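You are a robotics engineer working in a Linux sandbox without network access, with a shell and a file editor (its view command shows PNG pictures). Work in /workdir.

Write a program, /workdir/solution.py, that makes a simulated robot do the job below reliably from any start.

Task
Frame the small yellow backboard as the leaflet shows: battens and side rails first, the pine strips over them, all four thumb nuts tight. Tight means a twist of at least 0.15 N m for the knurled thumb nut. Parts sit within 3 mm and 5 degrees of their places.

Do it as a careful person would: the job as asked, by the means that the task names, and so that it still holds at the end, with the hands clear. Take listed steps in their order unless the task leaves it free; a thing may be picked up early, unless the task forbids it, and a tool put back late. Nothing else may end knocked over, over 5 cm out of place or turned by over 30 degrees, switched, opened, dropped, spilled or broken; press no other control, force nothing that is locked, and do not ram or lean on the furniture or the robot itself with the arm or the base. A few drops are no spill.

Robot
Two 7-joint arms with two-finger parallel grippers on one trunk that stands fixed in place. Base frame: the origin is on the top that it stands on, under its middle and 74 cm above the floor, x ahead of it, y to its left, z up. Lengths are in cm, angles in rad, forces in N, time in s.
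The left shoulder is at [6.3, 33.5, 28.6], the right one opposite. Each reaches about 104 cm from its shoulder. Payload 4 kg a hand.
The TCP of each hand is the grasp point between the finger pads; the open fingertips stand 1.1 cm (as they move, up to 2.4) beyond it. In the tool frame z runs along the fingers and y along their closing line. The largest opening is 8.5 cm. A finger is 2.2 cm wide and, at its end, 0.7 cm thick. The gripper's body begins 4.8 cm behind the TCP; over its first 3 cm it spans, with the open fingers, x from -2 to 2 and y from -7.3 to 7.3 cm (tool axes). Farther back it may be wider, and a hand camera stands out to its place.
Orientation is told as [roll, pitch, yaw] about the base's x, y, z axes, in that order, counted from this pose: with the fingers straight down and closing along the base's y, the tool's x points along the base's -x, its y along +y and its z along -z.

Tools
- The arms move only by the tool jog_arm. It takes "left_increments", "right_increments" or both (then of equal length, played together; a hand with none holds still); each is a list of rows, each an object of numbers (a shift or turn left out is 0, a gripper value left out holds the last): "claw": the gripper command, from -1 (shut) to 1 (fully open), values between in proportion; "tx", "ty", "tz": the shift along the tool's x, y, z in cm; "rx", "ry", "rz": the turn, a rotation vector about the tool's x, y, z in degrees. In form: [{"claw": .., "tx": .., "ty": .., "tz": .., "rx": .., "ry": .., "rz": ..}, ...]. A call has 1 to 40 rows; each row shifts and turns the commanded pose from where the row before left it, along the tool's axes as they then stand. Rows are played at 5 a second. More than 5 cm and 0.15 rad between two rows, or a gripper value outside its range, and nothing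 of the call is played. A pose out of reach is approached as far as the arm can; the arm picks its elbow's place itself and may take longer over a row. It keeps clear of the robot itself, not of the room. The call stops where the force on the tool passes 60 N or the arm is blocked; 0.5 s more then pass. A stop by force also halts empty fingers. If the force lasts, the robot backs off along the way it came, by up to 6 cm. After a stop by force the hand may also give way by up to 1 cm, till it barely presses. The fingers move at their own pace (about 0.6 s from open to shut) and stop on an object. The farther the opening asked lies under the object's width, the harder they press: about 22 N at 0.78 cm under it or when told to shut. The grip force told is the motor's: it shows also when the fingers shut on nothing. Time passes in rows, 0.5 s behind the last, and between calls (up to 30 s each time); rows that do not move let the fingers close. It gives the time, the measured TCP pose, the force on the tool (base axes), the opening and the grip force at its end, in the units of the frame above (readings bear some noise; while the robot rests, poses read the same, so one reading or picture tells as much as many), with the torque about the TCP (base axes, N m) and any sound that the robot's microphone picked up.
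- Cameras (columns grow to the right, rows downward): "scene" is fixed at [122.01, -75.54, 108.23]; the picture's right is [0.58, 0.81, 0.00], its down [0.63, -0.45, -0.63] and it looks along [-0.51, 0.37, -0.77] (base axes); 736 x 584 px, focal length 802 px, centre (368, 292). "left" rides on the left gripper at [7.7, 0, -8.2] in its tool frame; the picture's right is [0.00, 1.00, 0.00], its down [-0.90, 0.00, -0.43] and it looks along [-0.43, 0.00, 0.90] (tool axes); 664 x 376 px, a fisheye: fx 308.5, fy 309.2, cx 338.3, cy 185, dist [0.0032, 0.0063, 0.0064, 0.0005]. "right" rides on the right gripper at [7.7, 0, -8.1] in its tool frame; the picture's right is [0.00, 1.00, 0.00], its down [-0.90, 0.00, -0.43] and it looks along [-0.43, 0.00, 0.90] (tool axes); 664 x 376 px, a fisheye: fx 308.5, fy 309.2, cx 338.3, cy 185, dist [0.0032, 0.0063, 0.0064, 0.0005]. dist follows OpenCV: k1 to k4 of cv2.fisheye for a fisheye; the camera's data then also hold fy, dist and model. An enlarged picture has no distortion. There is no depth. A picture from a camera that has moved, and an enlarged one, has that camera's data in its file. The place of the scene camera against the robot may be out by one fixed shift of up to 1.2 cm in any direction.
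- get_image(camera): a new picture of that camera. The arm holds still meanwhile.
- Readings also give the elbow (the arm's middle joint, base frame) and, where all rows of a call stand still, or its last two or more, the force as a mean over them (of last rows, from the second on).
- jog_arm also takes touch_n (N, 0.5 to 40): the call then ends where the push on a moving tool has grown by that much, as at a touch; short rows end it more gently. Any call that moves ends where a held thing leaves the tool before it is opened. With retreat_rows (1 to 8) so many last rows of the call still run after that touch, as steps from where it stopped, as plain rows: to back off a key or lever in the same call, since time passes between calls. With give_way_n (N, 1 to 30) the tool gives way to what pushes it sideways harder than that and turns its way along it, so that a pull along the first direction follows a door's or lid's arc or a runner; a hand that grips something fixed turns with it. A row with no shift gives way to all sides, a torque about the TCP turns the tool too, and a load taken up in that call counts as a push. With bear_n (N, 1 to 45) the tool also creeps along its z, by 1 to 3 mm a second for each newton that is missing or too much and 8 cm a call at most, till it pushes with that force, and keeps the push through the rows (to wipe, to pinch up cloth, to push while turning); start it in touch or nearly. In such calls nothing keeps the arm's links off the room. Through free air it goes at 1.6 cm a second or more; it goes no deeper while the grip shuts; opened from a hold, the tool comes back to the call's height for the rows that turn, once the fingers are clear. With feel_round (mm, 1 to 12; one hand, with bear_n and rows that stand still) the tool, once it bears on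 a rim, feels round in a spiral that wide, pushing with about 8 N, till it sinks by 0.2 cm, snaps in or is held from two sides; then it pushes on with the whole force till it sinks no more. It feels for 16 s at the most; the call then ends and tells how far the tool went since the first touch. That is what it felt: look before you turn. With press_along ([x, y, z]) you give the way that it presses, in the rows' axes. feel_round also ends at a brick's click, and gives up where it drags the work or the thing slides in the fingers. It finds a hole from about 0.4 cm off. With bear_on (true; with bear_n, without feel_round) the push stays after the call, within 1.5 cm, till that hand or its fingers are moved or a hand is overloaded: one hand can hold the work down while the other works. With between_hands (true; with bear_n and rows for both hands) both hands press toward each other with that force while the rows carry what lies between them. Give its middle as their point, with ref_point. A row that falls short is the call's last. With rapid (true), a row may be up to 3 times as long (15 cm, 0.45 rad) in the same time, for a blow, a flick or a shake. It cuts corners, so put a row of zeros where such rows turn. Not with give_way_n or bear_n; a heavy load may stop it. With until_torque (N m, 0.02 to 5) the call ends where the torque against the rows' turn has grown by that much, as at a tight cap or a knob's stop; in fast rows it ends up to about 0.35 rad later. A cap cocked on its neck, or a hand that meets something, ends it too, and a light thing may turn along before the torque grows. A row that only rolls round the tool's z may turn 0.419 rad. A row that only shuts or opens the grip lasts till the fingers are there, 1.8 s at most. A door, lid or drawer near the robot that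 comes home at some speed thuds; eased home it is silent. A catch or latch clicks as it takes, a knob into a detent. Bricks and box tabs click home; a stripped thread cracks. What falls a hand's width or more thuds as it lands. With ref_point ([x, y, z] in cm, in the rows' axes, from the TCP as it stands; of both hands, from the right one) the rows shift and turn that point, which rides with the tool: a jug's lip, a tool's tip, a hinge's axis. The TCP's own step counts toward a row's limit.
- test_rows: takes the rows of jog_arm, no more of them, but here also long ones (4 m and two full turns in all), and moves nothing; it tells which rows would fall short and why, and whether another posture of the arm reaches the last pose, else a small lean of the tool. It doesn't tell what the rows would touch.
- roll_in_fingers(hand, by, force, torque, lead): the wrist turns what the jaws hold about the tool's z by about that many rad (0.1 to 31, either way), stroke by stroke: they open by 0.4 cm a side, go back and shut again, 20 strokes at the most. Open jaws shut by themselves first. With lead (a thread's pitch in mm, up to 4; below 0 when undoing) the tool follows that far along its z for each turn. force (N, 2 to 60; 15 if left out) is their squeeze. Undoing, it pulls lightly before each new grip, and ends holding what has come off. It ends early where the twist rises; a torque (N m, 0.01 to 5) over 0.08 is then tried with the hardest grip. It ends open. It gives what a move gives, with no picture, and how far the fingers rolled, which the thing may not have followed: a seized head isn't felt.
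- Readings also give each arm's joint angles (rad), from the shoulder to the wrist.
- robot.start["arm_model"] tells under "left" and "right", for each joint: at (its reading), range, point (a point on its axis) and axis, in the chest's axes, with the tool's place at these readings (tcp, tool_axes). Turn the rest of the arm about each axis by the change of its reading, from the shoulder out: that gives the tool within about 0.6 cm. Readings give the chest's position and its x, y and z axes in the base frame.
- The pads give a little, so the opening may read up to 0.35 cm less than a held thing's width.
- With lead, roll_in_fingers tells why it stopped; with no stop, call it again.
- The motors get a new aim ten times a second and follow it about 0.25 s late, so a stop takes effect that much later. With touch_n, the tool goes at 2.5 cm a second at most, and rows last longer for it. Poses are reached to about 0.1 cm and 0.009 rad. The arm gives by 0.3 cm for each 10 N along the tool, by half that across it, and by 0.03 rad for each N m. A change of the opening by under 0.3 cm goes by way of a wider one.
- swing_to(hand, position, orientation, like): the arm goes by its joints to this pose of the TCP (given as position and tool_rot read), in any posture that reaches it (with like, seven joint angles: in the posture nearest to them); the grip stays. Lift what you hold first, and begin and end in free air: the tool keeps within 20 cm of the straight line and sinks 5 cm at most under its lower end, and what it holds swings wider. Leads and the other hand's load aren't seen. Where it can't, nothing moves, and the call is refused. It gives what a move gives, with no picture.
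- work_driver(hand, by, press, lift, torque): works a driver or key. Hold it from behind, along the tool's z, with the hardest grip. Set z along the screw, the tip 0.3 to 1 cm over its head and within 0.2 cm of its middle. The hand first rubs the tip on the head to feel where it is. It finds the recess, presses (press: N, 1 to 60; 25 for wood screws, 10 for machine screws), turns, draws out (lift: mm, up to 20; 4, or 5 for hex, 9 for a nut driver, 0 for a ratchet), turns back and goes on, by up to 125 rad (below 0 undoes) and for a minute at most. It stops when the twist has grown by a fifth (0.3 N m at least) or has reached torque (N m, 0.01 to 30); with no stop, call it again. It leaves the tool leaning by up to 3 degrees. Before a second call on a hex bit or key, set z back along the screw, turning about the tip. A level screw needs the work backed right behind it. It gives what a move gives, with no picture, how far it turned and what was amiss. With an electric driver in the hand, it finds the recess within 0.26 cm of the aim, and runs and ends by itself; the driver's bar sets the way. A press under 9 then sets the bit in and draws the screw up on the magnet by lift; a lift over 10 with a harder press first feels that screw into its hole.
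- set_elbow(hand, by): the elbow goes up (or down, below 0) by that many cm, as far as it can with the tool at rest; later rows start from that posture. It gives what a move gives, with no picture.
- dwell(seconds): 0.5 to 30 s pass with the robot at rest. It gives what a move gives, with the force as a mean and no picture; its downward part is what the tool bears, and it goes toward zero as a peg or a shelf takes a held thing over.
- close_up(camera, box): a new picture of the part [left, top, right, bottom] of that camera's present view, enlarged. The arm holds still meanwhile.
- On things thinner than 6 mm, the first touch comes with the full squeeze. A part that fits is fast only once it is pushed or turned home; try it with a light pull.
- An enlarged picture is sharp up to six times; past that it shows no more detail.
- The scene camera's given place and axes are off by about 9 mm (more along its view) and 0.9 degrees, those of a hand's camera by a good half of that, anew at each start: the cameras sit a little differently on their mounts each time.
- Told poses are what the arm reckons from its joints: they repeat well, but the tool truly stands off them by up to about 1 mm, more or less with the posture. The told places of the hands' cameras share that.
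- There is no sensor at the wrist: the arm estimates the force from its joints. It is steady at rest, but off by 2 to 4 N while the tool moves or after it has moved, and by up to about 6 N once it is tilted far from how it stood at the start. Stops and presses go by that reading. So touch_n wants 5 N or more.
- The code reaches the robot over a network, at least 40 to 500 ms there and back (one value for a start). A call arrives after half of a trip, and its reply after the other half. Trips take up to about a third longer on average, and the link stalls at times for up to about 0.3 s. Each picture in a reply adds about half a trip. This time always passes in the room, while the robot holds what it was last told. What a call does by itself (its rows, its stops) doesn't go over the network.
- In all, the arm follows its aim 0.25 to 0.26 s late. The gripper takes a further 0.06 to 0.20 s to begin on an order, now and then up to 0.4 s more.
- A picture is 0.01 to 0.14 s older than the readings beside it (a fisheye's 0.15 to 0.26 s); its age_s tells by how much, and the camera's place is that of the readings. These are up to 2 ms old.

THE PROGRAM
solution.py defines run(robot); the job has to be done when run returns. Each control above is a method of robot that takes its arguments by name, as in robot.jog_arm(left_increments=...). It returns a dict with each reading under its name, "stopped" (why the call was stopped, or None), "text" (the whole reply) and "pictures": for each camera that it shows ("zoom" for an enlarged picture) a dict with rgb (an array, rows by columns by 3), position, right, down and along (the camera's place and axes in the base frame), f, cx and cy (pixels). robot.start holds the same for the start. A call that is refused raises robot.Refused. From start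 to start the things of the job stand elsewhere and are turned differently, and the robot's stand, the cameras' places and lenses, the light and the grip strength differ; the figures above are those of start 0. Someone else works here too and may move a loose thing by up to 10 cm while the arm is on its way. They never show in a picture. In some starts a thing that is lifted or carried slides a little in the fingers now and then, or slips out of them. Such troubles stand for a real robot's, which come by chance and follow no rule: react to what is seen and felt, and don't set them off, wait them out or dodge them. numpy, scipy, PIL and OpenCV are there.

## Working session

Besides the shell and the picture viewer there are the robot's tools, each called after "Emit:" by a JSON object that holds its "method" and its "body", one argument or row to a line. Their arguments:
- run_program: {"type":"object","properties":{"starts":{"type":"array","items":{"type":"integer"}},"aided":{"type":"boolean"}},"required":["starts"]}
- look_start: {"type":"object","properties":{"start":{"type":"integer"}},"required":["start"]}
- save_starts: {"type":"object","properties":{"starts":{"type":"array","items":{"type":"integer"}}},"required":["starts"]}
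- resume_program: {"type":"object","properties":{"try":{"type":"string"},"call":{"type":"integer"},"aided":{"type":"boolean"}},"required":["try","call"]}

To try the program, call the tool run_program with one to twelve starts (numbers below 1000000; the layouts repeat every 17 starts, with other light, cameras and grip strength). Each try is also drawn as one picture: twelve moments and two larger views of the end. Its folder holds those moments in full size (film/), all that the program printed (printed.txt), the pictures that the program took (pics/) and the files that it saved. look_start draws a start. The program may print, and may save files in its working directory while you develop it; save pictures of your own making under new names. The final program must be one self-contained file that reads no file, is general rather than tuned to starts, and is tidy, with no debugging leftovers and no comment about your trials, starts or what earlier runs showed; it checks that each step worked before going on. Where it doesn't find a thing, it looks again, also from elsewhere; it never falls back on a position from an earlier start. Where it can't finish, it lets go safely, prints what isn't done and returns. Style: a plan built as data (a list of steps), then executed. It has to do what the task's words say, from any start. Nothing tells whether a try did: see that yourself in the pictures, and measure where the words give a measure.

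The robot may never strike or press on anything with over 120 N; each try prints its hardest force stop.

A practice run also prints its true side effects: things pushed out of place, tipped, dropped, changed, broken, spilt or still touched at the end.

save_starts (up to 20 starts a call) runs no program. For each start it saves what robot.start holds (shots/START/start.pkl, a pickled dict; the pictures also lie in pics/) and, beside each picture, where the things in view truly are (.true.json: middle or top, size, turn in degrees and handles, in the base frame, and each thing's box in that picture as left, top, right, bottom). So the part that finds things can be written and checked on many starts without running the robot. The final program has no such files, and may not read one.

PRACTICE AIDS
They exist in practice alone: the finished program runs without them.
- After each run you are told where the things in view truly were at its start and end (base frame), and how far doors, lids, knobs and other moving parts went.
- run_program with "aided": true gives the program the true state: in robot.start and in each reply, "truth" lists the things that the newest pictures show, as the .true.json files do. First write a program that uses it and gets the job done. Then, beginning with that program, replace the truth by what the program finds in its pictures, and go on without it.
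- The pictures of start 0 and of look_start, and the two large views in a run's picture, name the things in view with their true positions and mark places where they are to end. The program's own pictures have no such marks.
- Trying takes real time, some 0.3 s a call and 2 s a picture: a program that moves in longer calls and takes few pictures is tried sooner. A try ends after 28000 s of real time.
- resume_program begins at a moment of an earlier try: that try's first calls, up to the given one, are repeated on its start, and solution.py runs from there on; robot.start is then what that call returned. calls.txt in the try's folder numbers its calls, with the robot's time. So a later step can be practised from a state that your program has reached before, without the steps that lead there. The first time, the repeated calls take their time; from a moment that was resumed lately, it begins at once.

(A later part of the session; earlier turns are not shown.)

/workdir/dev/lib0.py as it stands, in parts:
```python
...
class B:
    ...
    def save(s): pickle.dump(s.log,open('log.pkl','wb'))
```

```bash
cd /workdir; cat src/g_job.py
```

```text
# ---------------------------------------------------------------- the job

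# Where the camera stands to look the table over: place, yaw, lean, roll.
SURVEY = [((52, -28, 38), 90, 0, 0), ((41, -20, 43), 180, -9, 0), ((29, -8, 40), 270, 0, -11), ((52, -7, 36), 270, 0, 0),
          ((58, -21, 43), 180, 10, 0), ((85, -19, 43), 190, 22, 0), ((80, -30, 40), 130, 25, 0)]
HOME, HOME_JOINTS = [52, -26, 30], [0.15, 0.45, 0, 1.4, 0, 1.3, -1.7]
MIDDLE = (55, -20)  # where there is room to turn a held bar
ATTEMPTS = 10
GUARD = 9.0         # the push (N) that ends a move which should touch nothing
TIGHT = 0.28        # the twist (N m) that the nuts get
PITCH = 1.0         # of their thread (mm)
STUD = Shape()
STUD.rods.append((0, 0, 0.3, -0.95, -0.15, ROUND))
STUD.add_circle(np.zeros(3), 0.2, 1, ROUND, 16)


def viewpoint(place, yaw, lean=0, roll=0):
    return drawn_in(tool_pose(place, yaw, lean, roll) @ frame(place=-CAMERA))


def slot(step):
    """A part's place in the backboard's frame."""
    return shift(step.x, step.y, step.z) @ turn('z', step.turn)


def engagement(step):
    """How far over its place a part first meets its pegs."""
    kind = KINDS[step.kind]
    return (STUD_TOP if kind.stud_holes or step.kind == 'nut' else DOWEL_TOP) - step.z + kind.size[2] / 2


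def handiest(poses, yaw=130):
    """The pose that leaves the last joint most room, with the camera away from the leaflet."""
    return min(poses, key=lambda pose: abs(posture(pose)[0, 3] - yaw))


def upright(place):
    """The tool straight down at a place, turned so that the wrist has a whole stroke before it."""
    return handiest([tool_pose(place, yaw) for yaw in range(0, 360, 5)], 160)


class Job:
    def __init__(self, robot):
        self.hand = Hand(robot)
        self.board = self.work_board = None
        self.loose, self.done = [], []
        self.part = self.held = self.width = None   # the part in the hand, its pose there, its width

    # ---- what stands where

    def supports(self):
        return Boxes([TABLE] + (self.work_board.boxes() + self.board.boxes()[:1] if self.work_board else []))

    def obstacles(self, but=None, extra=()):
        """The pegs, the parts, the rest of the robot, and the slope where the leaflet stands."""
        if self.work_board is None:
            return Boxes([*ROBOT, LEFT_HAND])
        leaflet = (self.work_board.pose @ shift(y=WORK_BOARD_SIZE[1] / 2 + 3.5) @ turn('x', -18) @ shift(0, 6, 13),
                   np.array([30.0, 6.0, 15.0]))
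        boxes = [box for part in self.loose if part is not but for box in part.boxes()[:4]]
        return Boxes([*boxes, *self.board.boxes()[1:], *ROBOT, LEFT_HAND, leaflet, *extra])

    def occluders(self, but=None):
        things = [thing for thing in self.loose + [self.board] if thing is not but and thing.score > 0]
        return [box for thing in things for box in thing.boxes()] + ROBOT

    def missing(self):
        kinds = [step.kind for step in PLAN if step.action == 'fit' and step not in self.done]
        for part in self.loose + ([self.part] if self.hand.holding else []):
            if part.score > 0 and part.kind in kinds:
                kinds.remove(part.kind)
        return kinds

    def rest(self, part, views):
        """Moves the part along the line of sight till it touches the surface that it is nearest to."""
        lowest = apply(part.pose, part_points(part))[:, 2].min()
        if not self.lay_level(part, views) and lowest < FACE + 0.45:
            floor = min((0, WORK_BOARD_SIZE[2], FACE), key=lambda height: abs(height - lowest))
            sight = part.place - np.mean([view.pose[:3, 3] for view in views], axis=0)
            part.pose = frame(place=sight * (floor - lowest) / sight[2]) @ part.pose

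    def lay_level(self, part, views):
        """Lays the part's pose level on what is under it; returns whether the views agree with that."""
        _, width, height = KINDS[part.kind].size
        if tilt(part.pose) < 35:
            roll = 180 * (part.kind == 'nut' and part.pose[2, 2] < 0)
        elif tilt(part.pose) > 70 and part.kind != 'nut':
            roll, height = 90, width
        else:
            return False
        lying = apply(part.pose, part.shape.core)
        floor = 0.0
        for board, size in ((self.work_board, WORK_BOARD_SIZE), (self.board, BACKBOARD_SIZE)):
            beyond = (abs(apply(invert(board.pose), lying)[:, :2]) - np.array(size[:2]) / 2).max(axis=1)
            if beyond[len(beyond) // 2] < 0:
                floor = board.place[2]
            elif beyond.min() < 1.0:
                return False
        eye = views[-1].pose[:3, 3]
        place = eye + (part.place - eye) * (floor + height / 2 - eye[2]) / (part.place[2] - eye[2])
        level = Thing(part.kind, part.shape, frame(place=place) @ turn('z', heading(part.pose)) @ turn('x', roll))
        freedom = np.array([3, 0.04, 3, 0.002, 0.3, 0.002]) if roll == 90 else LEVEL * (1, 1, 2, 1, 1, 1)
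        if fit(level, views, FINE, freedom, self.occluders(part)) > part.score - 0.05:
            part.pose, part.score = level.pose, level.score
        return part.pose is level.pose

    def search(self, views, heights=(2.3,)):
        """Seeks the missing parts in the views; each one found replaces a doubted one."""
        known = [part for part in self.loose if part.score > 0]
        known += [Thing('nut', SHAPES['nut'], self.board.pose @ slot(step) @ shift(z=0.9))
                  for step in self.done if step.kind == 'nut']
        found = find_parts(views, self.missing(), known, self.board, heights)
        for part in found:
            doubted = [old for old in self.loose if old.score == 0 and old.kind == part.kind]
            if doubted:
                self.loose.remove(min(doubted, key=lambda old: norm(old.place - part.place)))
            self.loose.append(part)
            self.rest(part, views)
        return found

    def recheck(self, parts, views):
        """Measures the parts anew, and doubts those that are no longer where they were."""
        for part in parts:
            others, freedom = self.occluders(part), LOOSE * (1, 1, 1, 0.4, 0.4, 1)
            steady, *tries = (Thing(part.kind, part.shape, part.pose @ turn('x', roll))
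                              for roll in ((0, 0, 180) if part.kind == 'nut' else (0, 0)))
            fit(steady, views, COARSE[2:], STEADY, others)
            fit(steady, views, FINE[2:], freedom, others)
            for free in tries:
                fit(free, views, COARSE, freedom, others)
            fresh = max(steady, *tries, key=lambda thing: thing.score + 0.03 * (thing is steady))
            if fresh.score > LIKELY:
                part.pose, part.score = fresh.pose, fresh.score
                self.rest(part, views)
            else:
                part.score = 0

    def survey(self, attempt=0):
        """Looks the whole table over, at each attempt from other places, and finds everything anew."""
        aside = (0, 0, 0) if attempt == 0 else (attempt % 3 * 1.5, 2 * (-1) ** attempt, -2)
        twist = 12 * (-1) ** attempt * (attempt > 0)
        views = []
        for place, yaw, lean, roll in SURVEY:
            self.travel(viewpoint(np.add(place, aside), yaw + twist, lean, roll), WIDE_OPEN)
            views.append(self.hand.look(WIDE))
        if self.board is None:
            self.calibrate(views)
        elif not self.refit_board(views):
            self.find_board(views)
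        others = self.board.boxes() + ROBOT
        if self.work_board is None or fit(self.work_board, views, COARSE, LEVEL, others) < FOUND:
            self.work_board = find_work_board(views, others) or self.work_board
        if self.work_board is None:
            raise Setback('the work board was not found')
        self.loose = []
        self.search(views, (2.3, 3.5, 4.8, 6.0, 7.2))
        if not self.done:
            fit_mount([self.board] + [part for part in self.loose if tilt(part.pose) < 0.5], views, self.hand.mount)

    def calibrate(self, views):
        """Finds the backboard, and from several sightings of it, how the camera really sits."""
        sightings = {}
        for error in (0, -1, 1, -2, 2):
            for view in views:
                board = view not in sightings and find_backboard(view, BACKBOARD, [FACE + error])
                if board and board.score > 0.68:
                    sightings[view] = board
            if len(sightings) >= 3:
                break
        if len(sightings) < 2:
            raise Setback('the backboard was not found')
        self.board = agree(list(sightings.items()), self.hand.mount)
        rate(self.board, views)

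    def refit_board(self, views):
        board = Thing('backboard', self.board.shape, self.board.pose)
        if fit(board, views, COARSE, LEVEL * (1, 1, 3, 1, 1, 1), self.occluders(self.board)) > FOUND:
            self.board = board
        return self.board is board

    def find_board(self, views):
        boards = [find_backboard(view, self.board.shape, FACE + np.array([0, 1.8, 3.0])) for view in views]
        boards = [board for board in boards if board]
        if not boards:
            raise Setback('the backboard was not found')
        best = max(boards, key=lambda board: board.score)
        level = shift(*best.place[:2], FACE) @ turn('z', heading(best.pose))
        self.board.pose = nearest_twin(level, self.board.pose)
        self.refit_board(views)

    def overlook(self):
        """Measures the backboard from above, and seeks it if it has been moved."""
        yaw = np.clip(heading(self.hand.pose @ DOWN) % 360, 80, 280)
        place = self.board.place + (0, 0, 33) + 9 * tool_pose((0, 0, 0), yaw)[:3, 0]
        self.travel(viewpoint(place, yaw), None if self.hand.holding else WIDE_OPEN)
        view = self.hand.look(WIDE)
        if self.hand.holding:
            view.gripper += self.part.shape.boxes_at(self.hand.pose @ self.held)
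        if not self.refit_board([view]):
            self.find_board([view])
        return view

    def sight(self, step):
        """The step's part if it is on its pegs, and how far its highest end stands over its place."""
        nut = step.kind == 'nut'
        view = self.overlook() if step.action == 'fit' else None
        place = self.board.pose @ slot(step)
        if nut:
            self.travel(upright(place[:3, 3]) @ shift(-1.5, 0, -6.5), WIDE_OPEN)
            view = self.hand.look(CLOSE)
        stances = [(0, 0), (0.6, 0)] if nut else [(0, 0), (-1.2, 0), (0.8, -3), (0.8, 3), (engagement(step), 0)]
        tries = [Thing(step.kind, SHAPES[step.kind], place @ shift(z=z) @ turn('y', pitch)) for z, pitch in stances]
        for part in tries:
            if fit(part, [view], COARSE[1:], LOOSE * (1, 1, 1, 0.1, 0.2, 0.3), self.occluders()) > 0.85:
                break
        part = max(tries, key=lambda part: part.score)
        error = to_twist(invert(place) @ part.pose)
        if part.score < 0.6 or norm(error[:2]) > 0.7 or error[2] < -0.5 or norm(error[3:]) > 0.2:
            return None, None
        return part, error[2] + abs(error[4]) * KINDS[step.kind].size[0] / 2

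    # ---- moving about

    def route(self, goal, opening):
        """Poses that lead to the goal clear of everything, no higher over things than it takes."""
        start = self.hand.pose
        points = gripper_points(round(max(self.hand.opening, opening or 0), 1))[::2]
        if self.hand.holding:
            points = np.vstack([points, apply(self.held, part_points(self.part))])
        around = self.supports(), self.obstacles()

        def room(pose):
            return min(boxes.clearance(apply(pose, points)) for boxes in around)

        def is_clear(first, last):
            count = int(5 + norm(last[:3, 3] - first[:3, 3]) / 1.5 + abs(np.diff(posture([first, last])[:, 3])[0]) / 6)
            return all(room(pose) > need for pose in between(first, last, np.linspace(0, 1, count)))

        need = min(1.0, room(start) - 0.1, room(goal) - 0.1)
        for rise, round_about in sorted(itertools.product((0, 1.5, 3, 4.5, 6, 8, 11, 15, 20), (0, 5)), key=sum):
            height = min(start[2, 3], goal[2, 3]) + rise
            poses = [drawn_in(shift(z=height - pose[2, 3]) @ pose) if height > pose[2, 3] + 0.01 else pose
                     for pose in (start, goal)]
            if round_about:
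                poses[1:1] = [frame(pose[:3, :3], (*MIDDLE, pose[2, 3])) for pose in poses]
            if in_reach(poses[1:-1]).all() and all(map(is_clear, poses, poses[1:])):
                return [pose for pose in poses if pose is not start and pose is not goal] + [goal]
        raise Setback('there is no clear way for the hand')

    def travel(self, goal, opening=None):
        hand = self.hand
        hand.lift_elbow()
        hand.move(*self.route(goal, opening), opening=opening)
        if 0.6 < norm(hand.pose[:3, 3] - goal[:3, 3]) < 4.0:
            hand.move(goal)
        if norm(hand.pose[:3, 3] - goal[:3, 3]) > 2.0:
            raise Setback('the arm fell short')

    def swing_home(self):
        self.hand.call('swing_to', hand='right', position=HOME, orientation=[0, 0, np.pi / 2], like=HOME_JOINTS)

    def go_home(self):
        """Brings the empty hand high over the work, with the arm in its usual posture."""
        hand = self.hand
        with contextlib.suppress(Setback):
            self.travel(tool_pose(HOME, 90), WIDE_OPEN)
        if hand.pose[2, 3] < HOME[2] - 2:
            hand.rise(HOME[2] - hand.pose[2, 3], step=3)
        self.swing_home()

    def get_ready(self):
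        """Parks the left hand high up beside the leaflet and brings the right one over the work."""
        hand = self.hand
        hand.call('jog_arm', **{
            side + '_increments': [{'tz': float(hand.pose_of(side)[2, 3] - height) / 8}] * 8
            for side, height in (('left', 40), ('right', 38))})
        left = hand.pose_of('left')
        way = left[:3, :3].T @ (LEFT_PARK - left[:3, 3])
        count = int(norm(way) / 4) + 1
        hand.call('jog_arm', left_increments=[dict(zip(('tx', 'ty', 'tz'), map(float, way / count)))] * count)
        self.swing_home()

    def free_hand(self):
        """Lays down what the hand holds, where it is if no better place is to be had, and draws the hand up."""
        hand = self.hand
        if hand.holding:
            with contextlib.suppress(Setback):
                return self.set_down()
        if hand.holding:
            self.let_down(shift(z=-apply(hand.pose @ self.held, part_points(self.part))[:, 2].min()) @ hand.pose)
        elif hand.pose[2, 3] < 12:
            hand.let_go(max(hand.opening, 3.4))
            hand.move(approach(hand.pose, 5), step=1.5)

    # ---- taking a part

    def grasps(self, part):
        return plan_grasps(part, self.supports(), self.obstacles(part), self.hand.pose)

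    def grasp_for(self, part):
        for grasp in itertools.islice(self.grasps(part), 25):
            if self.hand.can_follow(lookout(grasp.pose), approach(grasp.pose, 3), grasp.pose):
< truncated lines 304-352 >
                             for share in np.linspace(0, 1, int(norm(shove.way) / 0.3) + 2)])
        if shove.on_top:
            hand.jog(rows, bear_n=6.0, press_along=(-hand.pose[2, :3]).tolist())
        else:
            hand.jog(rows, touch_n=GUARD)
        hand.rise(3.0)
        part.pose = shove.result

    def size_up(self, part):
        """Looks closely at the part, and first shoves it if need be; returns it and its grasp."""
        looked_from, shoves = None, 0
        for _ in range(14):
            grasp = self.grasp_for(part)
            shove = self.shove_for(part, grasp) if shoves < 3 else None
            if not (grasp or shove):
                break
            pose = (grasp or shove).pose
            if looked_from is None or norm(looked_from[:3, 3] - pose[:3, 3]) > 5:
                found = self.look_closely(part, pose)
                looked_from, part = (pose, found) if found else (None, self.look_around(part))
            elif shove and part.score > LIKELY:
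                self.shove(part, shove)
                looked_from, shoves = None, shoves + 1
            elif grasp:
                return part, grasp
            else:
                break
        raise Setback(f'there is no way to take the {part.kind}')

    def pick(self, part):
        """Takes the part, lifts it, and looks how it lies in the fingers."""
        hand = self.hand
        part, grasp = self.size_up(part)
        self.travel(approach(grasp.pose, 3.0), grasp.opening)
        hand.settle(approach(grasp.pose, 3.0), 0, 0.08 if part.kind == 'nut' else 0.15)
        if hand.move(grasp.pose, step=0.6, touch_n=GUARD) and hand.pose[2, 3] > grasp.pose[2, 3] + 0.4:
            raise Setback(f'the fingers met something on the way to the {part.kind}')
        self.held = invert(hand.pose) @ grasp.pose @ grasp.held
        hand.pinch(retreat(grasp.opening) > 0)
        if hand.opening < grasp.width - 0.6:
            raise Setback(f'the fingers missed the {part.kind}')
        self.loose.remove(part)
        self.part, self.width, hand.holding = part, grasp.width, True
        gripped_at, nut = hand.pose, part.kind == 'nut'
        hand.rise(1.2, step=0.3)
        hand.rise(1.8 if nut or is_handy(part, self.held) else 3.2, step=0.8)
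        if self.measure_held(hand.look(CLOSE if nut else TALL)):
            askew = not nut and abs(self.held[1, 0]) > 0.11
        else:
            askew = hand.opening > grasp.width + 0.13
        if askew:
            self.let_down(gripped_at)
            raise Setback(f'the {part.kind} sits askew in the fingers')

    def measure_held(self, view):
        """Finds the part in the fingers again, in case it has slid; returns it if it is seen."""
        kind, tool = self.part.kind, self.hand.pose
        if self.hand.opening < 0.6:
            self.hand.holding = False
            raise Setback(f'the {kind} slipped out of the fingers')
        if kind == 'nut':
            freedom = np.array([0.4, 0.4, 0.3, 0.1, 0.1, 0.01])
            starts = [move @ self.held for move in (np.eye(4), shift(-0.5), shift(0.5), shift(z=0.5))]
            starts += [frame(place=self.held[:3, 3]) @ turn('y', pitch) @ frame(self.held[:3, :3])
                       for pitch in (-20, 20, -45, 45)]
        else:
            freedom = np.array([0.6, 0.15, 0.4, 0.02, 0.08, 0.03])
            starts = [turn('y', pitch) @ self.held @ turn('z', yaw)
                      for yaw in (0, -3.5, 3.5, -7, 7) for pitch in (0, -10, 10)]
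            starts += [self.held @ shift(slide) for slide in sorted(np.r_[-10:0, 1:11], key=abs)]
        tries = []
        for start in starts:
            part = Thing(kind, self.part.shape if kind == 'nut' else self.part.shape.without(END), tool @ start)
            if fit(part, [view], COARSE[1:] + FINE[-1:], freedom) > 0.8 and not tries:
                break
            tries.append(part)
        else:
            part = max(tries, key=lambda part: rate(Thing(kind, self.part.shape, part.pose), [view]) + part.score
                       - 0.03 * norm(part.place - tries[0].place))
        if part.score < 0.6:
            return None
        self.held = invert(tool) @ part.pose
        return part

    def set_down(self):
        """Lays the held part flat on a free spot of the work board."""
        hand, part = self.hand, self.part
        obstacles = self.obstacles(extra=self.board.boxes()[:1])
        landings = plan_landings(part, self.held, self.width, self.work_board, obstacles, hand.pose)
        pose = next((pose for pose in itertools.islice(landings, 0, 200, 10)
                     if hand.can_follow(shift(z=3) @ pose, pose)), None)
        if pose is None:
            raise Setback(f'there is no room to lay the {part.kind} down')
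        self.travel(shift(z=2.5) @ pose)
        self.let_down(pose)

    def let_down(self, pose):
        """Lowers the held part to a pose of the tool, or till it touches, and lets go of it."""
        hand, part = self.hand, self.part
        hand.move(pose, step=0.5, touch_n=6.0)
        lying = hand.pose @ self.held
        hand.let_go(hand.opening + 1.4)
        hand.move(hand.pose @ shift(z=-3.0), shift(z=2) @ hand.pose @ shift(z=-3.0), step=1.0)
        flat = shift(*lying[:2, 3], WORK_BOARD_SIZE[2] + KINDS[part.kind].size[2] / 2) @ turn('z', heading(lying))
        part.pose = flat if tilt(lying) < 70 else lying
        self.loose.append(part)

    def take(self, step):
        """Ends with a part for the step in the hand, gripped fit to be put in its place."""
        self.pick(self.choose(step))
        for _ in range(4):
            if is_handy(self.part, self.held):
                return
            self.set_down()
            self.pick(self.part)
        raise Setback(f'the {step.kind} does not come to lie flat')

    # ---- putting a part in its place

    def seats(self, step):
        """The tool's poses that hold the part in its place, one for each way round."""
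        place = self.board.pose @ slot(step)
        held = self.held if self.held[2, 2] < 0 else self.held @ turn('x', 180)
        return [place @ turn('z', angle) @ invert(held) for angle in range(0, 360, 5 if step.kind == 'nut' else 180)]

    def line_up(self, step):
        """Looks at the held part and its pegs in one picture; returns the tool's pose for its place."""
        hand, nut = self.hand, step.kind == 'nut'
        rise = STUD_TOP + 1.0 - step.z + KINDS[step.kind].size[2] / 2
        for _ in range(3):
            inward = self.board.pose[:3, :3] @ np.array([-step.x, -step.y, 0]) / np.hypot(step.x, step.y)
            seat = handiest(self.seats(step), 160 if nut else 130)
            self.travel(frame(place=(0, 0, rise) + (-1.8 * seat[:3, 0] if nut else 3.6 * inward)) @ seat)
            view = hand.look(CLOSE if nut else TALL)
            part = self.measure_held(view)
            if part is None or not is_handy(part, self.held):
                raise Setback(f'the {step.kind} has shifted in the fingers')
            if nut:
                expected = self.board.pose @ shift(step.x, step.y, STUD_TOP)
                thing = Thing('stud', STUD, expected)
                fit(thing, [view], FINE, np.array([0.3, 0.3, 0.03, 0.002, 0.002, 0.01]), part.boxes())
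            else:
                expected = self.board.pose
                thing = Thing('backboard', self.board.shape, expected)
                fit(thing, [view], COARSE[2:], np.array([0.3, 0.3, 0.1, 0.002, 0.002, 0.004]),
                    part.boxes() + self.occluders(self.board))
            self.last=thing
            if thing.score > (0.2 if nut else 0.4) and norm(thing.place - expected[:3, 3]) < 0.4:
                seat = max(self.seats(step), key=lambda pose: pose[:3, 0] @ seat[:3, 0])
                return thing.pose @ invert(expected) @ seat
            self.overlook()
        raise Setback('the pegs are not seen where they should be')

    def hover(self, step, lever, tolerance):
        """Brings the held part just over its pegs; returns the tool's height for its place."""
        hand, seat = self.hand, self.line_up(step)
        above = shift(z=engagement(step) + 0.4) @ seat
        hand.move(shift(z=hand.pose[2, 3] - above[2, 3]) @ above, above, step=0.8)
        hand.settle(above, lever, tolerance)
        return seat[2, 3]

    def press_home(self, step, floor):
        """Pushes the held bar down till the tool is at this height; returns whether it is on its pegs.

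        A bar that goes between two others is shaken lengthwise while its ends pass their edges.
        """
        hand, kind = self.hand, KINDS[step.kind]
        along = (self.board.pose @ slot(step))[:3, 0]
        for _ in range(3):
            gap, sways, poses = hand.pose[2, 3] - floor, itertools.cycle((0.3, 0, -0.3, 0)), [hand.pose]
            height = gap
            while height > -0.2:
                between_edges = kind.stud_holes is None and abs(height - kind.size[2]) < 0.4
                height -= 0.07 if between_edges else 0.3
                poses.append(frame(place=between_edges * next(sways) * along + (0, 0, height - gap)) @ poses[0])
            hand.jog(rows_through(poses), touch_n=15.0)
            if hand.pose[2, 3] - floor > 0.3:
                hand.bear_down(18.0, 8, feel_round=3.0)
            if hand.pose[2, 3] - floor < 0.3:
                break
        return hand.pose[2, 3] - floor < engagement(step) - 0.45

    def release(self):
        self.hand.let_go(3.9)
        self.hand.rise(4.0)

    def slide_on(self, step):
        """Pushes the held bar down over its pegs and lets go of it."""
        kind = KINDS[step.kind]
        for _ in range(3):
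            floor = self.hover(step, kind.stud_holes or kind.dowel_holes, 0.06)
            with contextlib.suppress(Setback):
                if not self.press_home(step, floor):
                    self.hand.rise(1.2, step=0.5)
                    continue
            return self.release()
        raise Setback(f'the {step.kind} does not go over its pegs')

    def press_again(self, step, bar):
        """Grips a bar that hangs on its pegs and pushes it down."""
        hand = self.hand
        reach = TIP + 0.4 - KINDS[step.kind].size[2] / 2
        pose = handiest([tool_pose(bar.place + (0, 0, reach), heading(bar.pose) + half) for half in (0, 180)])
        self.travel(shift(z=4) @ pose, 4.4)
        hand.move(pose, step=0.6, touch_n=GUARD)
        hand.pinch(False)
        place = self.board.pose @ slot(step)
        amends = place @ invert(shift(*bar.place[:2], place[2, 3]) @ turn('z', heading(bar.pose)))
        ends = apply(bar.pose, bar.shape.core[[0, -1]])
        if abs(apply(amends, ends) - ends).max() > 0.25:
            hand.move(amends @ hand.pose, step=0.2)
        self.press_home(step, hand.pose[2, 3] - bar.place[2] + place[2, 3])
        self.release()

    def run_down(self, step):
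        """Turns the nut between the fingers down its stud till it is tight, and lets go of it."""
        hand = self.hand
        hand.holding = False
        for _ in range(6):
            tight = hand.call('roll_in_fingers', hand='right', by=31, force=15, torque=TIGHT, lead=PITCH)
            if hand.opening < 2.6:
                hand.let_go(3.6)
                hand.unwind()
                break
            hand.unwind()
            if tight:
                return self.release()
            hand.lift_elbow()
            hand.move(tool_pose((*hand.pose[:2, 3], self.board.place[2] + step.z + TIP - 0.1),
                                heading(hand.pose @ DOWN)), step=0.5)
        raise Setback('the nut does not get tight')

    def screw_on(self, step):
        """Sets the held nut on its stud and turns it down."""
        hand = self.hand
        for _ in range(3):
            floor = self.hover(step, 0, 0.04)
            hand.bear_down(5.0, 6)
            if hand.pose[2, 3] - floor > engagement(step) - 0.15:
                hand.bear_down(8.0, 5, feel_round=3.0)
            if 0.3 < hand.pose[2, 3] - floor < engagement(step) - 0.15:
                return self.run_down(step)
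            hand.rise(floor + engagement(step) + 1.0 - hand.pose[2, 3], step=0.5)
        raise Setback('the nut does not go onto its stud')

    def tighten(self, step, nut):
        """Grips a nut that is on its stud and turns it on."""
        pose = upright(nut.place + (0, 0, TIP - 0.3))
        self.travel(shift(z=2.5) @ pose, 4.2)
        self.hand.settle(shift(z=2.5) @ pose, 0, 0.1)
        self.hand.move(pose, step=0.6, touch_n=GUARD)
        self.run_down(step)

    # ---- the steps

    def carry_out(self, step, attempt):
        """One attempt at a step.  After a failed one, the part may be anywhere, in its place too."""
        nut, part = step.kind == 'nut', None
        if attempt:
            self.free_hand()
            self.go_home()
        if step.action == 'tighten':
            if attempt:
                self.overlook()
            part, _ = self.sight(step)
            if part is None:
                raise Setback('the nut is not on its stud')
            self.tighten(step, part)
        else:
            if attempt and self.work_board:
                part, _ = self.sight(step)
            if part is None:
                if attempt or self.work_board is None:
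                    self.survey(attempt)
                self.take(step)
                (self.screw_on if nut else self.slide_on)(step)
        for _ in range(3):
            part, gap = self.sight(step)
            if part is None:
                break
            if gap < (0.2 if nut else 0.65):
                return
            (self.tighten if nut else self.press_again)(step, part)
        raise Setback(f'the {step.kind} does not sit in its place')

    def see_to(self, step):
        """Tries a step till it has worked; returns whether it has."""
        for attempt in range(ATTEMPTS):
            try:
                self.carry_out(step, attempt)
            except Setback as setback:
                print(f'{step.action} {step.kind}: {setback}')
                continue
            if step.action == 'fit':
                self.board.shape = self.board.shape.joined(SHAPES[step.kind], slot(step))
            self.done.append(step)
            return True
        return False

    def withdraw(self):
        """Leaves the hand empty and clear of the work."""
        for _ in range(3):
            try:
                self.free_hand()
                return self.go_home()
            except Setback as setback:
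                print(f'withdrawing: {setback}')


def run(robot):
    job = Job(robot)
    try:
        job.get_ready()
        all(job.see_to(step) for step in PLAN)
    except Setback as setback:
        print(f'getting ready: {setback}')
    job.withdraw()
    left = [f'{step.action} {step.kind}' for step in PLAN if step not in job.done]
    print('Not done: ' + ', '.join(left) if left else 'The backboard is framed and all four nuts are tight.')
```

```bash
cd /workdir; sed -n 298,356p src/g_job.py; cat src/e_arm.py
```

```text
    def grasps(self, part):
        return plan_grasps(part, self.supports(), self.obstacles(part), self.hand.pose)

    def grasp_for(self, part):
        for grasp in itertools.islice(self.grasps(part), 25):
            if self.hand.can_follow(lookout(grasp.pose), approach(grasp.pose, 3), grasp.pose):
                return grasp
        return None

    def choose(self, step):
        """The part of the step's kind that is handiest to take."""
        place = apply(self.board.pose, (step.x, step.y, 0))
        parts = [part for part in self.loose if part.kind == step.kind and part.score > 0]
        if not parts:
            raise Setback(f'no {step.kind} is in sight')
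        return min(parts, key=lambda part: next((grasp.cost for grasp in self.grasps(part)), 99)
                   + norm(part.place - place) / 30)

    def look_closely(self, part, pose):
        """Measures the part from over a tool pose; returns it, or the one found in its stead, if any."""
        self.travel(lookout(pose), WIDE_OPEN)
        views = [self.hand.look(TALL)]
        if part.kind == 'nut' and tilt(part.pose) > 8:
            twists = (-70, 70) if posture(pose)[0, 3] > 180 else (70, -70)
            others = [shift(z=4) @ swing(part.place, twist) @ lookout(pose) for twist in twists]
            for other in [other for other in others if in_reach(other)[0]][:1]:
                self.travel(other)
                views.append(self.hand.look(TALL))
        near = [other for other in self.loose if other is part
                or other.score > 0 and Boxes(other.boxes()).clearance([part.place]) < 5
                and views[0].shows(apply(other.pose, other.shape.core)).mean() > 0.7]
        self.recheck(near, views)
        return next((other for other in [part] + self.search(views) if other.kind == part.kind and other.score), None)

    def look_around(self, part):
        """Seeks a part that is not where it was thought to be, from the nearest of the high viewpoints."""
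        self.travel(viewpoint(*min(SURVEY, key=lambda entry: norm((entry[0] - part.place)[:2]))), WIDE_OPEN)
        for other in self.search([self.hand.look(WIDE)]):
            if other.kind == part.kind:
                return other
        raise Setback(f'the {part.kind} is no longer where it was')

    def shove_for(self, part, grasp):
        """A shove that makes the part easier to take, if it needs one and there is one."""
        cost, around = grasp.cost if grasp else np.inf, (self.supports(), self.obstacles(part))
        far_bar = part.kind != 'nut' and norm(part.place - SHOULDER) > 82
        hook = plan_hook(part, cost, *around, self.hand.pose) if far_bar and cost > AWKWARD else None
        return hook if hook or grasp else plan_drag(part, self.work_board, *around)

    def shove(self, part, shove):
        """Draws the part along with the shut fingers, set on top of it or hooked behind it."""
        hand = self.hand
        self.travel(shift(z=2.5) @ shove.pose, 0.0)
        hand.move(shove.pose, step=0.4, touch_n=6.0)
        rows = rows_through([frame(place=share * shove.way) @ hand.pose
                             for share in np.linspace(0, 1, int(norm(shove.way) / 0.3) + 2)])
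        if shove.on_top:
            hand.jog(rows, bear_n=6.0, press_along=(-hand.pose[2, :3]).tolist())
        else:

# ---------------------------------------------------------------- the right arm

DOWN = turn('y', 180)
SHOULDER, HAND_LENGTH = np.array([6.0, -33.0, 28.6]), 31.0
NEAREST, FARTHEST = 25.0, 72.8      # from the shoulder to the wrist
CAMERA = np.array([7.7, 0.0, -8.2])
WIDE_OPEN, TIP = 8.5, finger_reach(0)
WIDE, TALL, CLOSE = (188, 0, 488, 260), (200, 0, 476, 340), (268, 130, 408, 310)    # parts of the picture


class Setback(Exception):
    """An attempt has failed, and another may follow."""


def tool_pose(place, yaw, lean=0.0, roll=0.0):
    return frame(place=place) @ turn('z', yaw) @ turn('y', lean) @ turn('x', roll) @ DOWN


def posture(poses):
    """For tool poses: the wrist's range and bearing from the shoulder, the tool's height, its yaw
    from that bearing (0 to 360, as the last joint turns), its lean and roll, and the arm's span."""
    poses = np.reshape(poses, (-1, 4, 4))
    wrist = poses[:, :3, 3] - HAND_LENGTH * poses[:, :3, 2] - SHOULDER
    bearing = np.degrees(np.arctan2(wrist[:, 1], wrist[:, 0]))
    axes = poses @ DOWN
    yaw, lean, roll = np.degrees([np.arctan2(axes[:, 1, 0], axes[:, 0, 0]), np.arcsin(np.clip(-axes[:, 2, 0], -1, 1)),
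                                  np.arctan2(axes[:, 2, 1], axes[:, 2, 2])])
    return np.c_[np.hypot(wrist[:, 0], wrist[:, 1]), bearing, poses[:, 2, 3], (yaw - bearing) % 360, lean, roll,
                 np.linalg.norm(wrist, axis=1)]


def in_reach(poses, margin=0.0):
    """Whether the arm gets to the poses with its wrist on its own side and its last joint free."""
    radius, bearing, _, yaw, lean, roll, span = posture(poses).T
    aside = SHOULDER[1] + radius * np.sin(np.radians(bearing))
    return ((span > NEAREST + margin) & (span < FARTHEST - margin) & (aside < 2) & (abs(bearing - 10) < 85)
            & (abs(yaw - 180) < 150) & (lean > -35) & (lean < 66) & (abs(roll) < 52))


def drawn_in(pose):
    """The pose, shifted level toward the shoulder if it lies beyond reach."""
    radius, bearing, *_, span = posture(pose)[0]
    excess = max(0.0, span - FARTHEST) * span / radius
    return frame(place=-excess * turn('z', bearing)[:3, 0]) @ pose


def between(start, end, shares):
    """Poses on the way from one to another; the wrist goes straight but keeps off the shoulder."""
    radii, bearings, heights, yaws, leans, rolls, _ = posture([start, end]).T
    wrists = radii * np.exp(1j * np.radians(bearings))
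    poses = []
    for share in shares:
        wrist, height, yaw, lean, roll = (first + share * (last - first)
                                          for first, last in (wrists, heights, yaws + bearings, leans, rolls))
        wrist *= max(1.0, min(*radii, 32.0) / abs(wrist))
        pose = tool_pose((0, 0, height), yaw, lean, roll)
        pose[:2, 3] = SHOULDER[:2] + (wrist.real, wrist.imag) + HAND_LENGTH * pose[:2, 2]
        poses.append(pose)
    return poses


def twists_through(poses):
    return np.array([to_twist(invert(a) @ b) for a, b in zip(poses, poses[1:])])


def rows_through(poses):
    """One row for each step from a pose to the next."""
    return [dict(zip(('tx', 'ty', 'tz', 'rx', 'ry', 'rz'), np.r_[twist[:3], np.degrees(twist[3:])].tolist()))
            for twist in twists_through(poses)]


def rows_between(start, end, step, swing=0.14):
    """Rows that ease in and out, none of them longer than `step` or turning more than `swing` rad."""
    count = 1
    while True:
        speeds = np.minimum(3, np.minimum(np.arange(count), np.arange(count)[::-1]) + 1)
        poses = between(start, end, np.r_[0, np.cumsum(speeds)] / speeds.sum())
        excess = (np.linalg.norm(twists_through(poses).reshape(-1, 2, 3), axis=2) / (step, swing)).max()
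        if excess <= 1:
            return rows_through(poses)
        count = max(count + 1, int(count * excess * 0.9))


def claw(opening):
    return float(np.clip(2 * opening / WIDE_OPEN - 1, -1, 1))


class Hand:
    """The right hand: its readings, its moves and its camera."""

    def __init__(self, robot):
        self.robot, self.readings = robot, dict(robot.start)
        self.mount = np.eye(4)
        self.holding = False

    def pose_of(self, side):
        rotation = Rotation.from_euler('xyz', self.readings[side + '_tool_rot']).as_matrix()
        return frame(rotation, self.readings[side + '_position']) @ DOWN

    @property
    def pose(self):
        return self.pose_of('right')

    @property
    def opening(self):
        return self.readings['right_opening']

    @property
    def joints(self):
        return self.readings['right_joint angles']

    def call(self, control, **arguments):
        """Runs a control; returns whether it ended at the touch or twist that was asked for."""
        try:
            reply = getattr(self.robot, control)(**arguments)
        except self.robot.Refused as refusal:
            raise Setback(f'{control} was refused: {refusal}') from refusal
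        self.readings.update(reply)
        stopped = reply.get('stopped') or ''
        if 'left the tool' in stopped:
            if self.holding:
                self.holding = False
                raise Setback('the part slipped out of the fingers')
            return self.call(control, **arguments) if control != 'jog_arm' else False
        if stopped and 'asked' not in stopped and 'feel_round' not in arguments:
            raise Setback(stopped)
        return bool(stopped)

    def jog(self, rows, **options):
        return any(self.call('jog_arm', right_increments=rows[i:i + 40], **options) for i in range(0, len(rows), 40))

    def move(self, *poses, step=None, opening=None, **options):
        """Goes through the poses; returns whether a touch ended the move."""
        step = step or (2.5 if self.holding else 4.5)
        route = [self.pose, *poses]
        rows = [row for start, end in zip(route, route[1:]) for row in rows_between(start, end, step)]
        if opening is not None:
            rows[0]['claw'] = claw(opening)
        return self.jog(rows, **options)

    def rise(self, height, step=1.5):
        self.move(shift(z=height) @ self.pose, step=step)

    def bear_down(self, force, rows, **options):
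        self.jog([{}] * rows, bear_n=force, press_along=(-self.pose[2, :3]).tolist(), **options)

    def settle(self, goal, lever, tolerance=0.05):
        """Corrects the pose till points at the lever's length from the TCP are within tolerance."""
        for _ in range(5):
            error = to_twist(invert(self.pose) @ goal)
            if norm(error[:2]) + lever * abs(error[5]) < tolerance and abs(error[2]) < 0.15:
                break
            self.jog(rows_between(self.pose, goal, 1.0) + [{}])

    def can_follow(self, *poses):
        route = [self.pose, *poses]
        rows = [row for start, end in zip(route, route[1:]) for row in rows_between(start, end, 15, 0.7)]
        return 'fall short' not in self.robot.test_rows(right_increments=rows[:40])['text']

    def lift_elbow(self):
        """Brings the elbow back up if it has wandered aside."""
        if abs(self.joints[2]) > 0.6 and tilt(self.pose) < 25:
            with contextlib.suppress(Setback):
                self.call('set_elbow', hand='right', by=15)

    def unwind(self):
        """Rolls the empty hand back till its last joint is well clear of its stop."""
        angle = np.degrees(min(0.0, self.joints[6] + 0.6))
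        count = int(-angle / 20)
        if count:
            self.jog([{'rz': float(angle / (count + 1))}] * (count + 1))

    def set_opening(self, opening):
        self.jog([{'claw': claw(opening)}, {}])

    def pinch(self, drawing_back):
        """Shuts the fingers; drawing back meanwhile keeps their tips from going deeper."""
        rows = []
        if drawing_back:
            openings = np.linspace(self.opening, 2.9, int((self.opening - 2.9) / 0.45) + 1)
            steps = -np.diff([finger_reach(opening) for opening in openings], append=TIP)
            rows = [{'claw': claw(opening), 'tz': float(step)} for opening, step in zip(openings, steps)]
        self.jog(rows + [{'claw': -1.0}, {}])

    def let_go(self, opening):
        self.holding = False
        self.set_opening(opening)

    def look(self, box):
        self.jog([{}])
        picture = self.robot.close_up(camera='right', box=list(box))['pictures']['zoom']
        return View(picture, self.pose, self.opening, self.mount)
```

```bash
cd /workdir; sed -n '/SURVEY/,$p' runs/018_start192/out.txt | cut -c1-230 | head -120; ls runs/018_start193 runs/018_start193/*
```

```text
SURVEY mount[0.006,-0.108,0.048,-0.003,-0.005,0.002] backboard[52.01,-12.55,1.79] h-0.1 T0 s0.84 work board[52.09,-17.07,0.89] h-0.0 T0 s0.61
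  batten[33.01,-17.04,1.83] h90.0 T0 s0.91
  batten[70.99,-17.07,1.86] h89.9 T0 s0.90
  long strip[90.79,-11.97,1.47] h89.2 T0 s0.88
  short strip[22.,-17.04,1.49] h89.9 T0 s0.97
  side rail[27.5,-17.04,1.8] h90.0 T0 s0.88
  short strip[83.47,-9.98,1.5] h71.1 T0 s0.88
  side rail[76.48,-17.09,1.92] h89.9 T0 s0.85
  long strip[10.64,-14.95,1.13] h95.8 T14 s0.81
  nut[55.5,-28.25,1.54] h-1.1 T0 s0.96
  nut[62.29,-31.96,1.53] h3.2 T0 s0.94
  nut[52.89,-36.03,0.66] h-3.1 T0 s0.93
  nut[28.7,-31.94,1.54] h-1.8 T0 s0.89
=== FETCH long strip[90.79,-11.97,1.47] h89.2 T0 s0.88 after call 24
 grasp long strip[90.79,-11.97,1.47] h89.2 T0 s0.88 -> c7.2 [90.47,-12.5,3.08] yaw239.3 l49.9 r0.0 d73 o5.8 skew-30 x-0.9
   #26 jog_16  [86.07,-19.77,12.22] yaw239.2 l50.0 r0.3 d68 F[0.,-2.,0.] Mz-0.09 o8.51 q[-0.3,1.3,-0.9,0.7,0.1,0.8,1.2] t65/124 
   #27 jog_1  [86.08,-19.75,12.18] yaw239.1 l49.9 r0.1 d68 F[0.,-1.,0.] Mz-0.15 o8.51 q[-0.3,1.3,-0.9,0.7,0.1,0.8,1.2] t66/125 
   #28 PIC 7
 recheck long strip[90.84,-12.,1.46] h89.3 T0 s0.92
 search  missing []
 grasp long strip[90.84,-12.,1.46] h89.3 T0 s0.92 -> c7.0 [90.52,-12.54,3.07] yaw239.3 l50.0 r0.0 d73 o5.8 skew-30 x-0.9
   #30 jog_4  [90.61,-12.56,6.25] yaw239.1 l49.9 r-0.3 d73 F[0.,-1.,-1.] Mz-0.12 o5.79 q[-0.1,1.5,-0.9,0.3,0.1,1.,1.2] t69/131 
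   #31 jog_2  [90.46,-12.46,5.98] yaw239.4 l50.3 r0.1 d72 F[0.,-2.,-1.] Mz-0.04 o5.84 q[-0.1,1.5,-0.9,0.3,0.1,0.9,1.2] t71/133 
   #32 jog_7 {'touch_n': 9.0} [90.51,-12.47,3.01] yaw239.4 l50.3 r0.1 d73 F[-1.,-1.,0.] Mz-0.05 o5.84 q[-0.1,1.6,-0.9,0.3,0.1,0.9,1.3] t73/135 
   #33 jog_9  [90.26,-12.88,3.35] yaw239.4 l49.9 r0.0 d72 F[-1.,-1.,-1.] Mz-0.15 o2.40 q[-0.1,1.6,-0.9,0.3,0.1,0.9,1.3] t76/146 
   #34 jog_6  [90.31,-12.84,4.52] yaw239.4 l49.9 r0.0 d72 F[0.,-2.,-3.] Mz-0.12 o2.40 q[-0.1,1.5,-0.9,0.3,0.1,0.9,1.3] t78/150 
   #35 jog_7  [90.33,-12.89,7.72] yaw239.4 l49.9 r0.0 d72 F[-1.,-1.,-2.] Mz-0.36 o2.40 q[-0.1,1.5,-0.9,0.4,0.1,1.,1.2] t80/154 
   #36 jog_1  [90.33,-12.89,7.7] yaw239.4 l49.9 r0.0 d72 F[-1.,-1.,-2.] Mz-0.35 o2.40 q[-0.1,1.5,-0.9,0.4,0.1,1.,1.2] t81/156 
   #37 PIC 8
 held before [-0.91,0.04,2.] rot[0.1,-50.3,0.1]
 held [-0.76,-0.01,1.99] rot[0.4,-50.,-0.7] s0.89 handy=False
 !! set_down there is no room to lay the long strip down
   #38 jog_13 {'touch_n': 6.0} [90.4,-12.8,3.38] yaw239.4 l50.0 r-0.1 d73 F[0.,-1.,0.] Mz-0.01 o2.40 q[-0.1,1.6,-0.9,0.3,0.,0.9,1.3] t85/166 stopped in row 13 (right hand): the force on the tool changed by as much as was asked; th
   #39 jog_2  [90.33,-12.79,3.36] yaw239.4 l50.0 r0.0 d72 F[0.,0.,-1.] Mz-0.11 o3.81 q[-0.1,1.6,-0.9,0.3,0.,0.9,1.3] t86/169 
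   #40 jog_6  [89.16,-14.75,7.28] yaw239.4 l49.9 r0.0 d71 F[1.,-2.,-1.] Mz-0.12 o3.81 q[-0.2,1.5,-0.9,0.5,0.,0.9,1.2] t88/171 
=== FETCH long strip[10.64,-14.95,1.13] h95.8 T14 s0.81 after call 40
 grasp long strip[10.64,-14.95,1.13] h95.8 T14 s0.81 -> c14.1 [10.94,-18.4,3.37] yaw261.2 l-18.4 r4.5 d25 o4.6 skew-13 x3.9
   #42 jog_22  [10.68,-14.88,15.88] yaw261.0 l-18.3 r4.7 d33 F[0.,0.,-1.] Mz-0.03 o8.51 q[0.9,0.3,-0.6,2.2,0.2,1.,-0.3] t94/178 
   #43 jog_1  [10.71,-14.86,15.86] yaw261.1 l-18.4 r4.6 d33 F[0.,0.,0.] Mz0.03 o8.51 q[0.9,0.3,-0.6,2.2,0.2,1.,-0.3] t95/180 
   #44 PIC 9
 recheck long strip[10.75,-14.91,1.18] h95.8 T15 s0.85
 search  missing []
 grasp long strip[10.75,-14.91,1.18] h95.8 T15 s0.85 -> c14.6 [10.78,-16.49,2.97] yaw232.6 l-11.6 r12.3 d26 o5.7 skew-39 x2.0
   #46 set_ {'by': 15} [10.71,-14.86,15.86] yaw261.1 l-18.4 r4.6 d33 F[0.,0.,0.] Mz0.01 o8.51 q[0.9,0.3,-0.6,2.2,0.2,1.,-0.3] t97/186 
   #47 jog_7  [10.2,-16.15,5.84] yaw232.5 l-11.7 r12.4 d27 F[0.,-1.,0.] Mz0.31 o5.73 q[1.2,0.5,-0.3,2.4,0.4,0.6,-1.] t99/188 
   #48 jog_7 {'touch_n': 9.0} [10.73,-16.46,3.03] yaw232.6 l-11.5 r12.3 d26 F[-1.,0.,0.] Mz0.29 o5.73 q[1.3,0.6,-0.3,2.5,0.5,0.4,-1.1] t101/190 
   #49 jog_9  [10.6,-16.22,3.72] yaw232.9 l-11.3 r12.0 d26 F[-2.,0.,1.] Mz0.05 o0.00 q[1.2,0.6,-0.3,2.5,0.5,0.5,-1.] t105/201 stopped in row 9 (right hand): the held thing left the tool; the commanded pose is now the measured one
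 !! pick the fingers missed the long strip
   #50 jog_2  [10.6,-16.23,3.71] yaw232.9 l-11.4 r12.0 d26 F[-1.,0.,0.] Mz0.13 o3.39 q[1.2,0.6,-0.3,2.5,0.5,0.5,-1.] t106/203 
   #51 jog_6  [9.79,-15.61,8.57] yaw232.9 l-11.3 r12.0 d28 F[0.,-1.,0.] Mz0.02 o3.39 q[1.2,0.4,-0.4,2.4,0.4,0.7,-0.9] t108/205 
END real 205 cpu 20
runs/018_start193/calls.txt
runs/018_start193/film.png
runs/018_start193/out.txt
runs/018_start193/printed.txt
runs/018_start193/solution.py
runs/018_start193/views.pkl

runs/018_start193:
calls.txt
film
film.png
out.txt
pics
printed.txt
solution.py
views.pkl

runs/018_start193/film:
00_0s.png
01_7s.png
02_13s.png
03_18s.png
04_25s.png
05_33s.png
06_46s.png
07_52s.png
08_57s.png
09_62s.png
10_69s.png
11_70s.png

runs/018_start193/pics:
000_left.json
000_left.png
000_right.json
000_right.png
000_scene.json
000_scene.png
007_zoom.json
007_zoom.png
011_zoom.json
011_zoom.png
015_zoom.json
015_zoom.png
018_zoom.json
018_zoom.png
022_zoom.json
022_zoom.png
025_zoom.json
025_zoom.png
029_zoom.json
029_zoom.png
035_zoom.json
035_zoom.png
046_zoom.json
046_zoom.png
```

View /workdir/runs/018_start193/film.png

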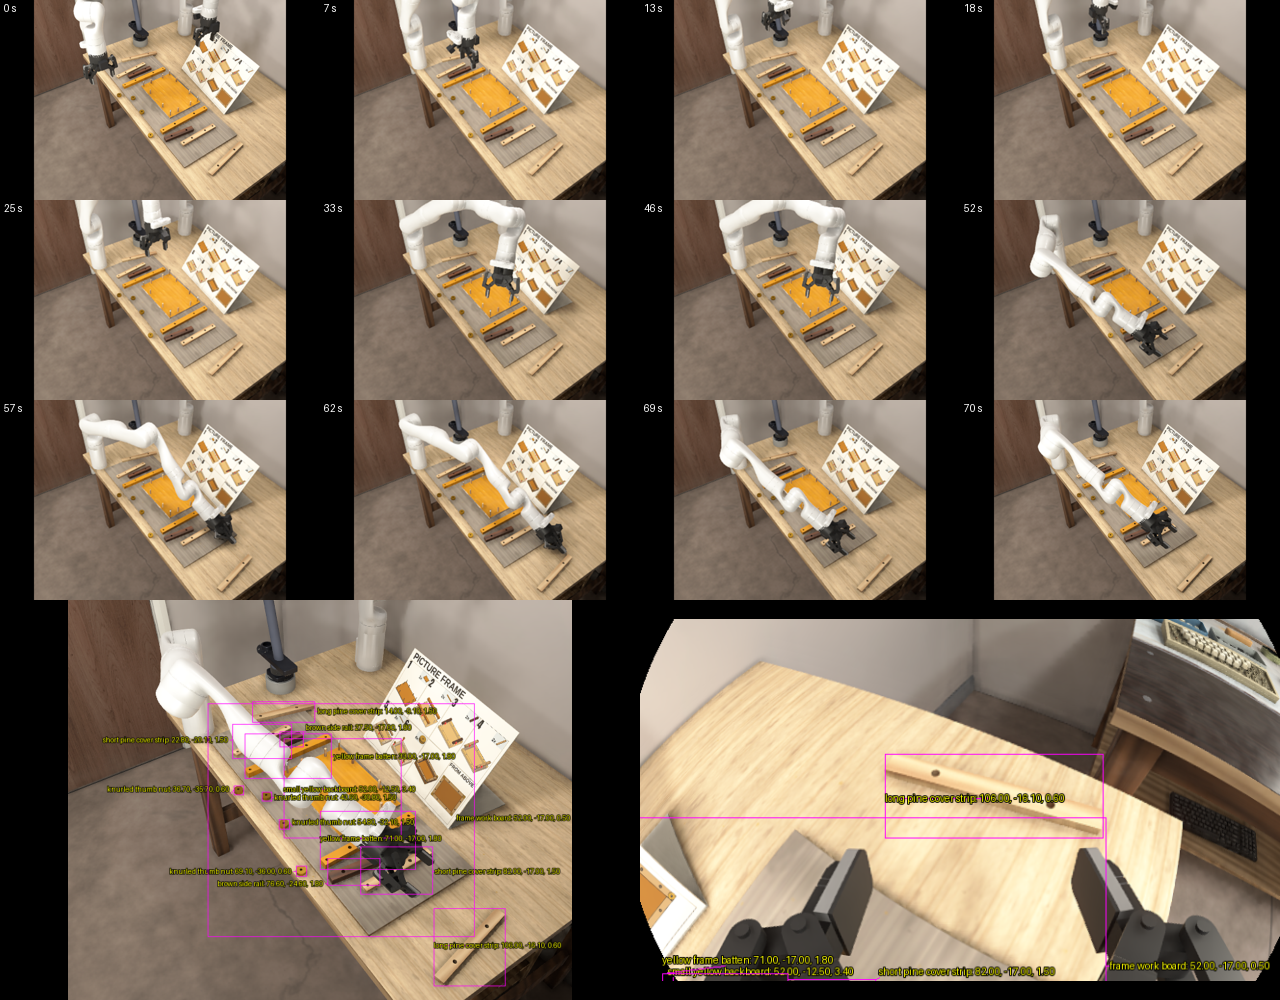

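```bash
cd /workdir; cat runs/018_start193/calls.txt | tail -22 | cut -c1-200; cat runs/018_start193/printed.txt | tail; grep -h "SHOVE\|recheck\|search\|!!" runs/018_start210/out.txt runs/018_start227/out.txt | cut -c1-220
```

```text
18 26.4 s close_up
19 28.9 s jog_arm
20 29.7 s jog_arm
21 29.9 s close_up
22 32.6 s jog_arm
23 33.4 s jog_arm
24 33.6 s close_up
25 46.2 s test_rows
26 51.1 s jog_arm
27 52.0 s jog_arm
28 52.1 s close_up
29 52.4 s test_rows
30 54.8 s jog_arm
31 57.3 s jog_arm
32 62.4 s jog_arm
33 63.6 s jog_arm
34 63.7 s test_rows
35 65.9 s jog_arm
36 66.7 s jog_arm
37 66.9 s close_up
38 68.5 s jog_arm
39 70.3 s jog_arm
long strip there is no way to take the long strip
 search batten[33.,-17.03,1.83] h89.8 T0 s0.77; batten[71.02,-17.09,1.82] h89.8 T0 s0.77; short strip[82.05,-16.97,1.53] h89.9 T0 s0.87; long strip[98.58,-14.41,0.62] h99.6 T0 s0.78; short strip[22.81,-20.14,1.51] h95.6 
 recheck long strip[98.67,-14.41,0.64] h99.8 T0 s0.81
 search  missing []
 SHOVE top=False long strip[98.67,-14.41,0.64] h99.8 T0 s0.81 by [7.79,-0.37,0.] at [93.12,-6.47,2.4] yaw196.5 l60.0 r0.0 d65 expect [102.16,-14.57,0.64] h75
 recheck long strip[102.03,-14.7,0.64] h73.2 T0 s0.82
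 search  missing []
 SHOVE top=False long strip[102.03,-14.7,0.64] h73.2 T0 s0.82 by [-4.5,2.03,0.] at [101.56,-24.81,2.64] yaw186.2 l50.0 r0.0 d72 expect [100.11,-13.83,0.64] h58
 recheck long strip[100.11,-13.83,0.64] h58.2 T0 s0.00
 search long strip[101.46,-14.1,0.64] h53.1 T0 s0.85 missing []
 !! set_down there is no room to lay the long strip down
 search short strip[81.97,-17.02,1.49] h90.1 T0 s0.94; batten[33.,-17.,1.81] h90.2 T0 s0.87; batten[71.,-16.96,1.88] h90.1 T0 s0.89; short strip[22.82,-20.09,1.52] h96.0 T0 s0.91; long strip[98.52,-14.34,0.58] h99.9 T0 s
 recheck long strip[98.52,-14.4,0.57] h99.7 T0 s0.82
 search  missing []
 SHOVE top=False long strip[98.52,-14.4,0.57] h99.7 T0 s0.82 by [6.38,-0.03,0.] at [93.28,-6.56,2.4] yaw196.5 l60.0 r0.0 d65 expect [101.33,-14.42,0.57] h80
 recheck long strip[101.23,-14.57,0.58] h78.3 T0 s0.83
 search  missing []
 SHOVE top=False long strip[101.23,-14.57,0.58] h78.3 T0 s0.83 by [-4.67,1.62,0.] at [101.64,-24.52,2.64] yaw186.1 l50.0 r0.0 d73 expect [99.23,-13.88,0.58] h63
 recheck long strip[99.23,-13.88,0.58] h63.3 T0 s0.00
 search long strip[101.31,-14.36,0.57] h54.0 T0 s0.86 missing []
 !! set_down there is no room to lay the long strip down
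```

```bash
cd /workdir; python3 -c "
from PIL import Image
import glob
fs=sorted(glob.glob('runs/018_start193/film/*'))[6:11]
ims=[Image.open(f) for f in fs]; print(ims[0].size)
W,H=ims[0].size
c=[i.crop((int(W*.5),int(H*.5),W,H)).resize((W//2*1,H//2*1)) for i in ims]
o=Image.new('RGB',(c[0].width*3,c[0].height*2))
for k,i in enumerate(c): o.paste(i,(k%3*i.width,k//3*i.height))
o.save('runs/tmp/v.png')"
```

```text
(640, 400)
```

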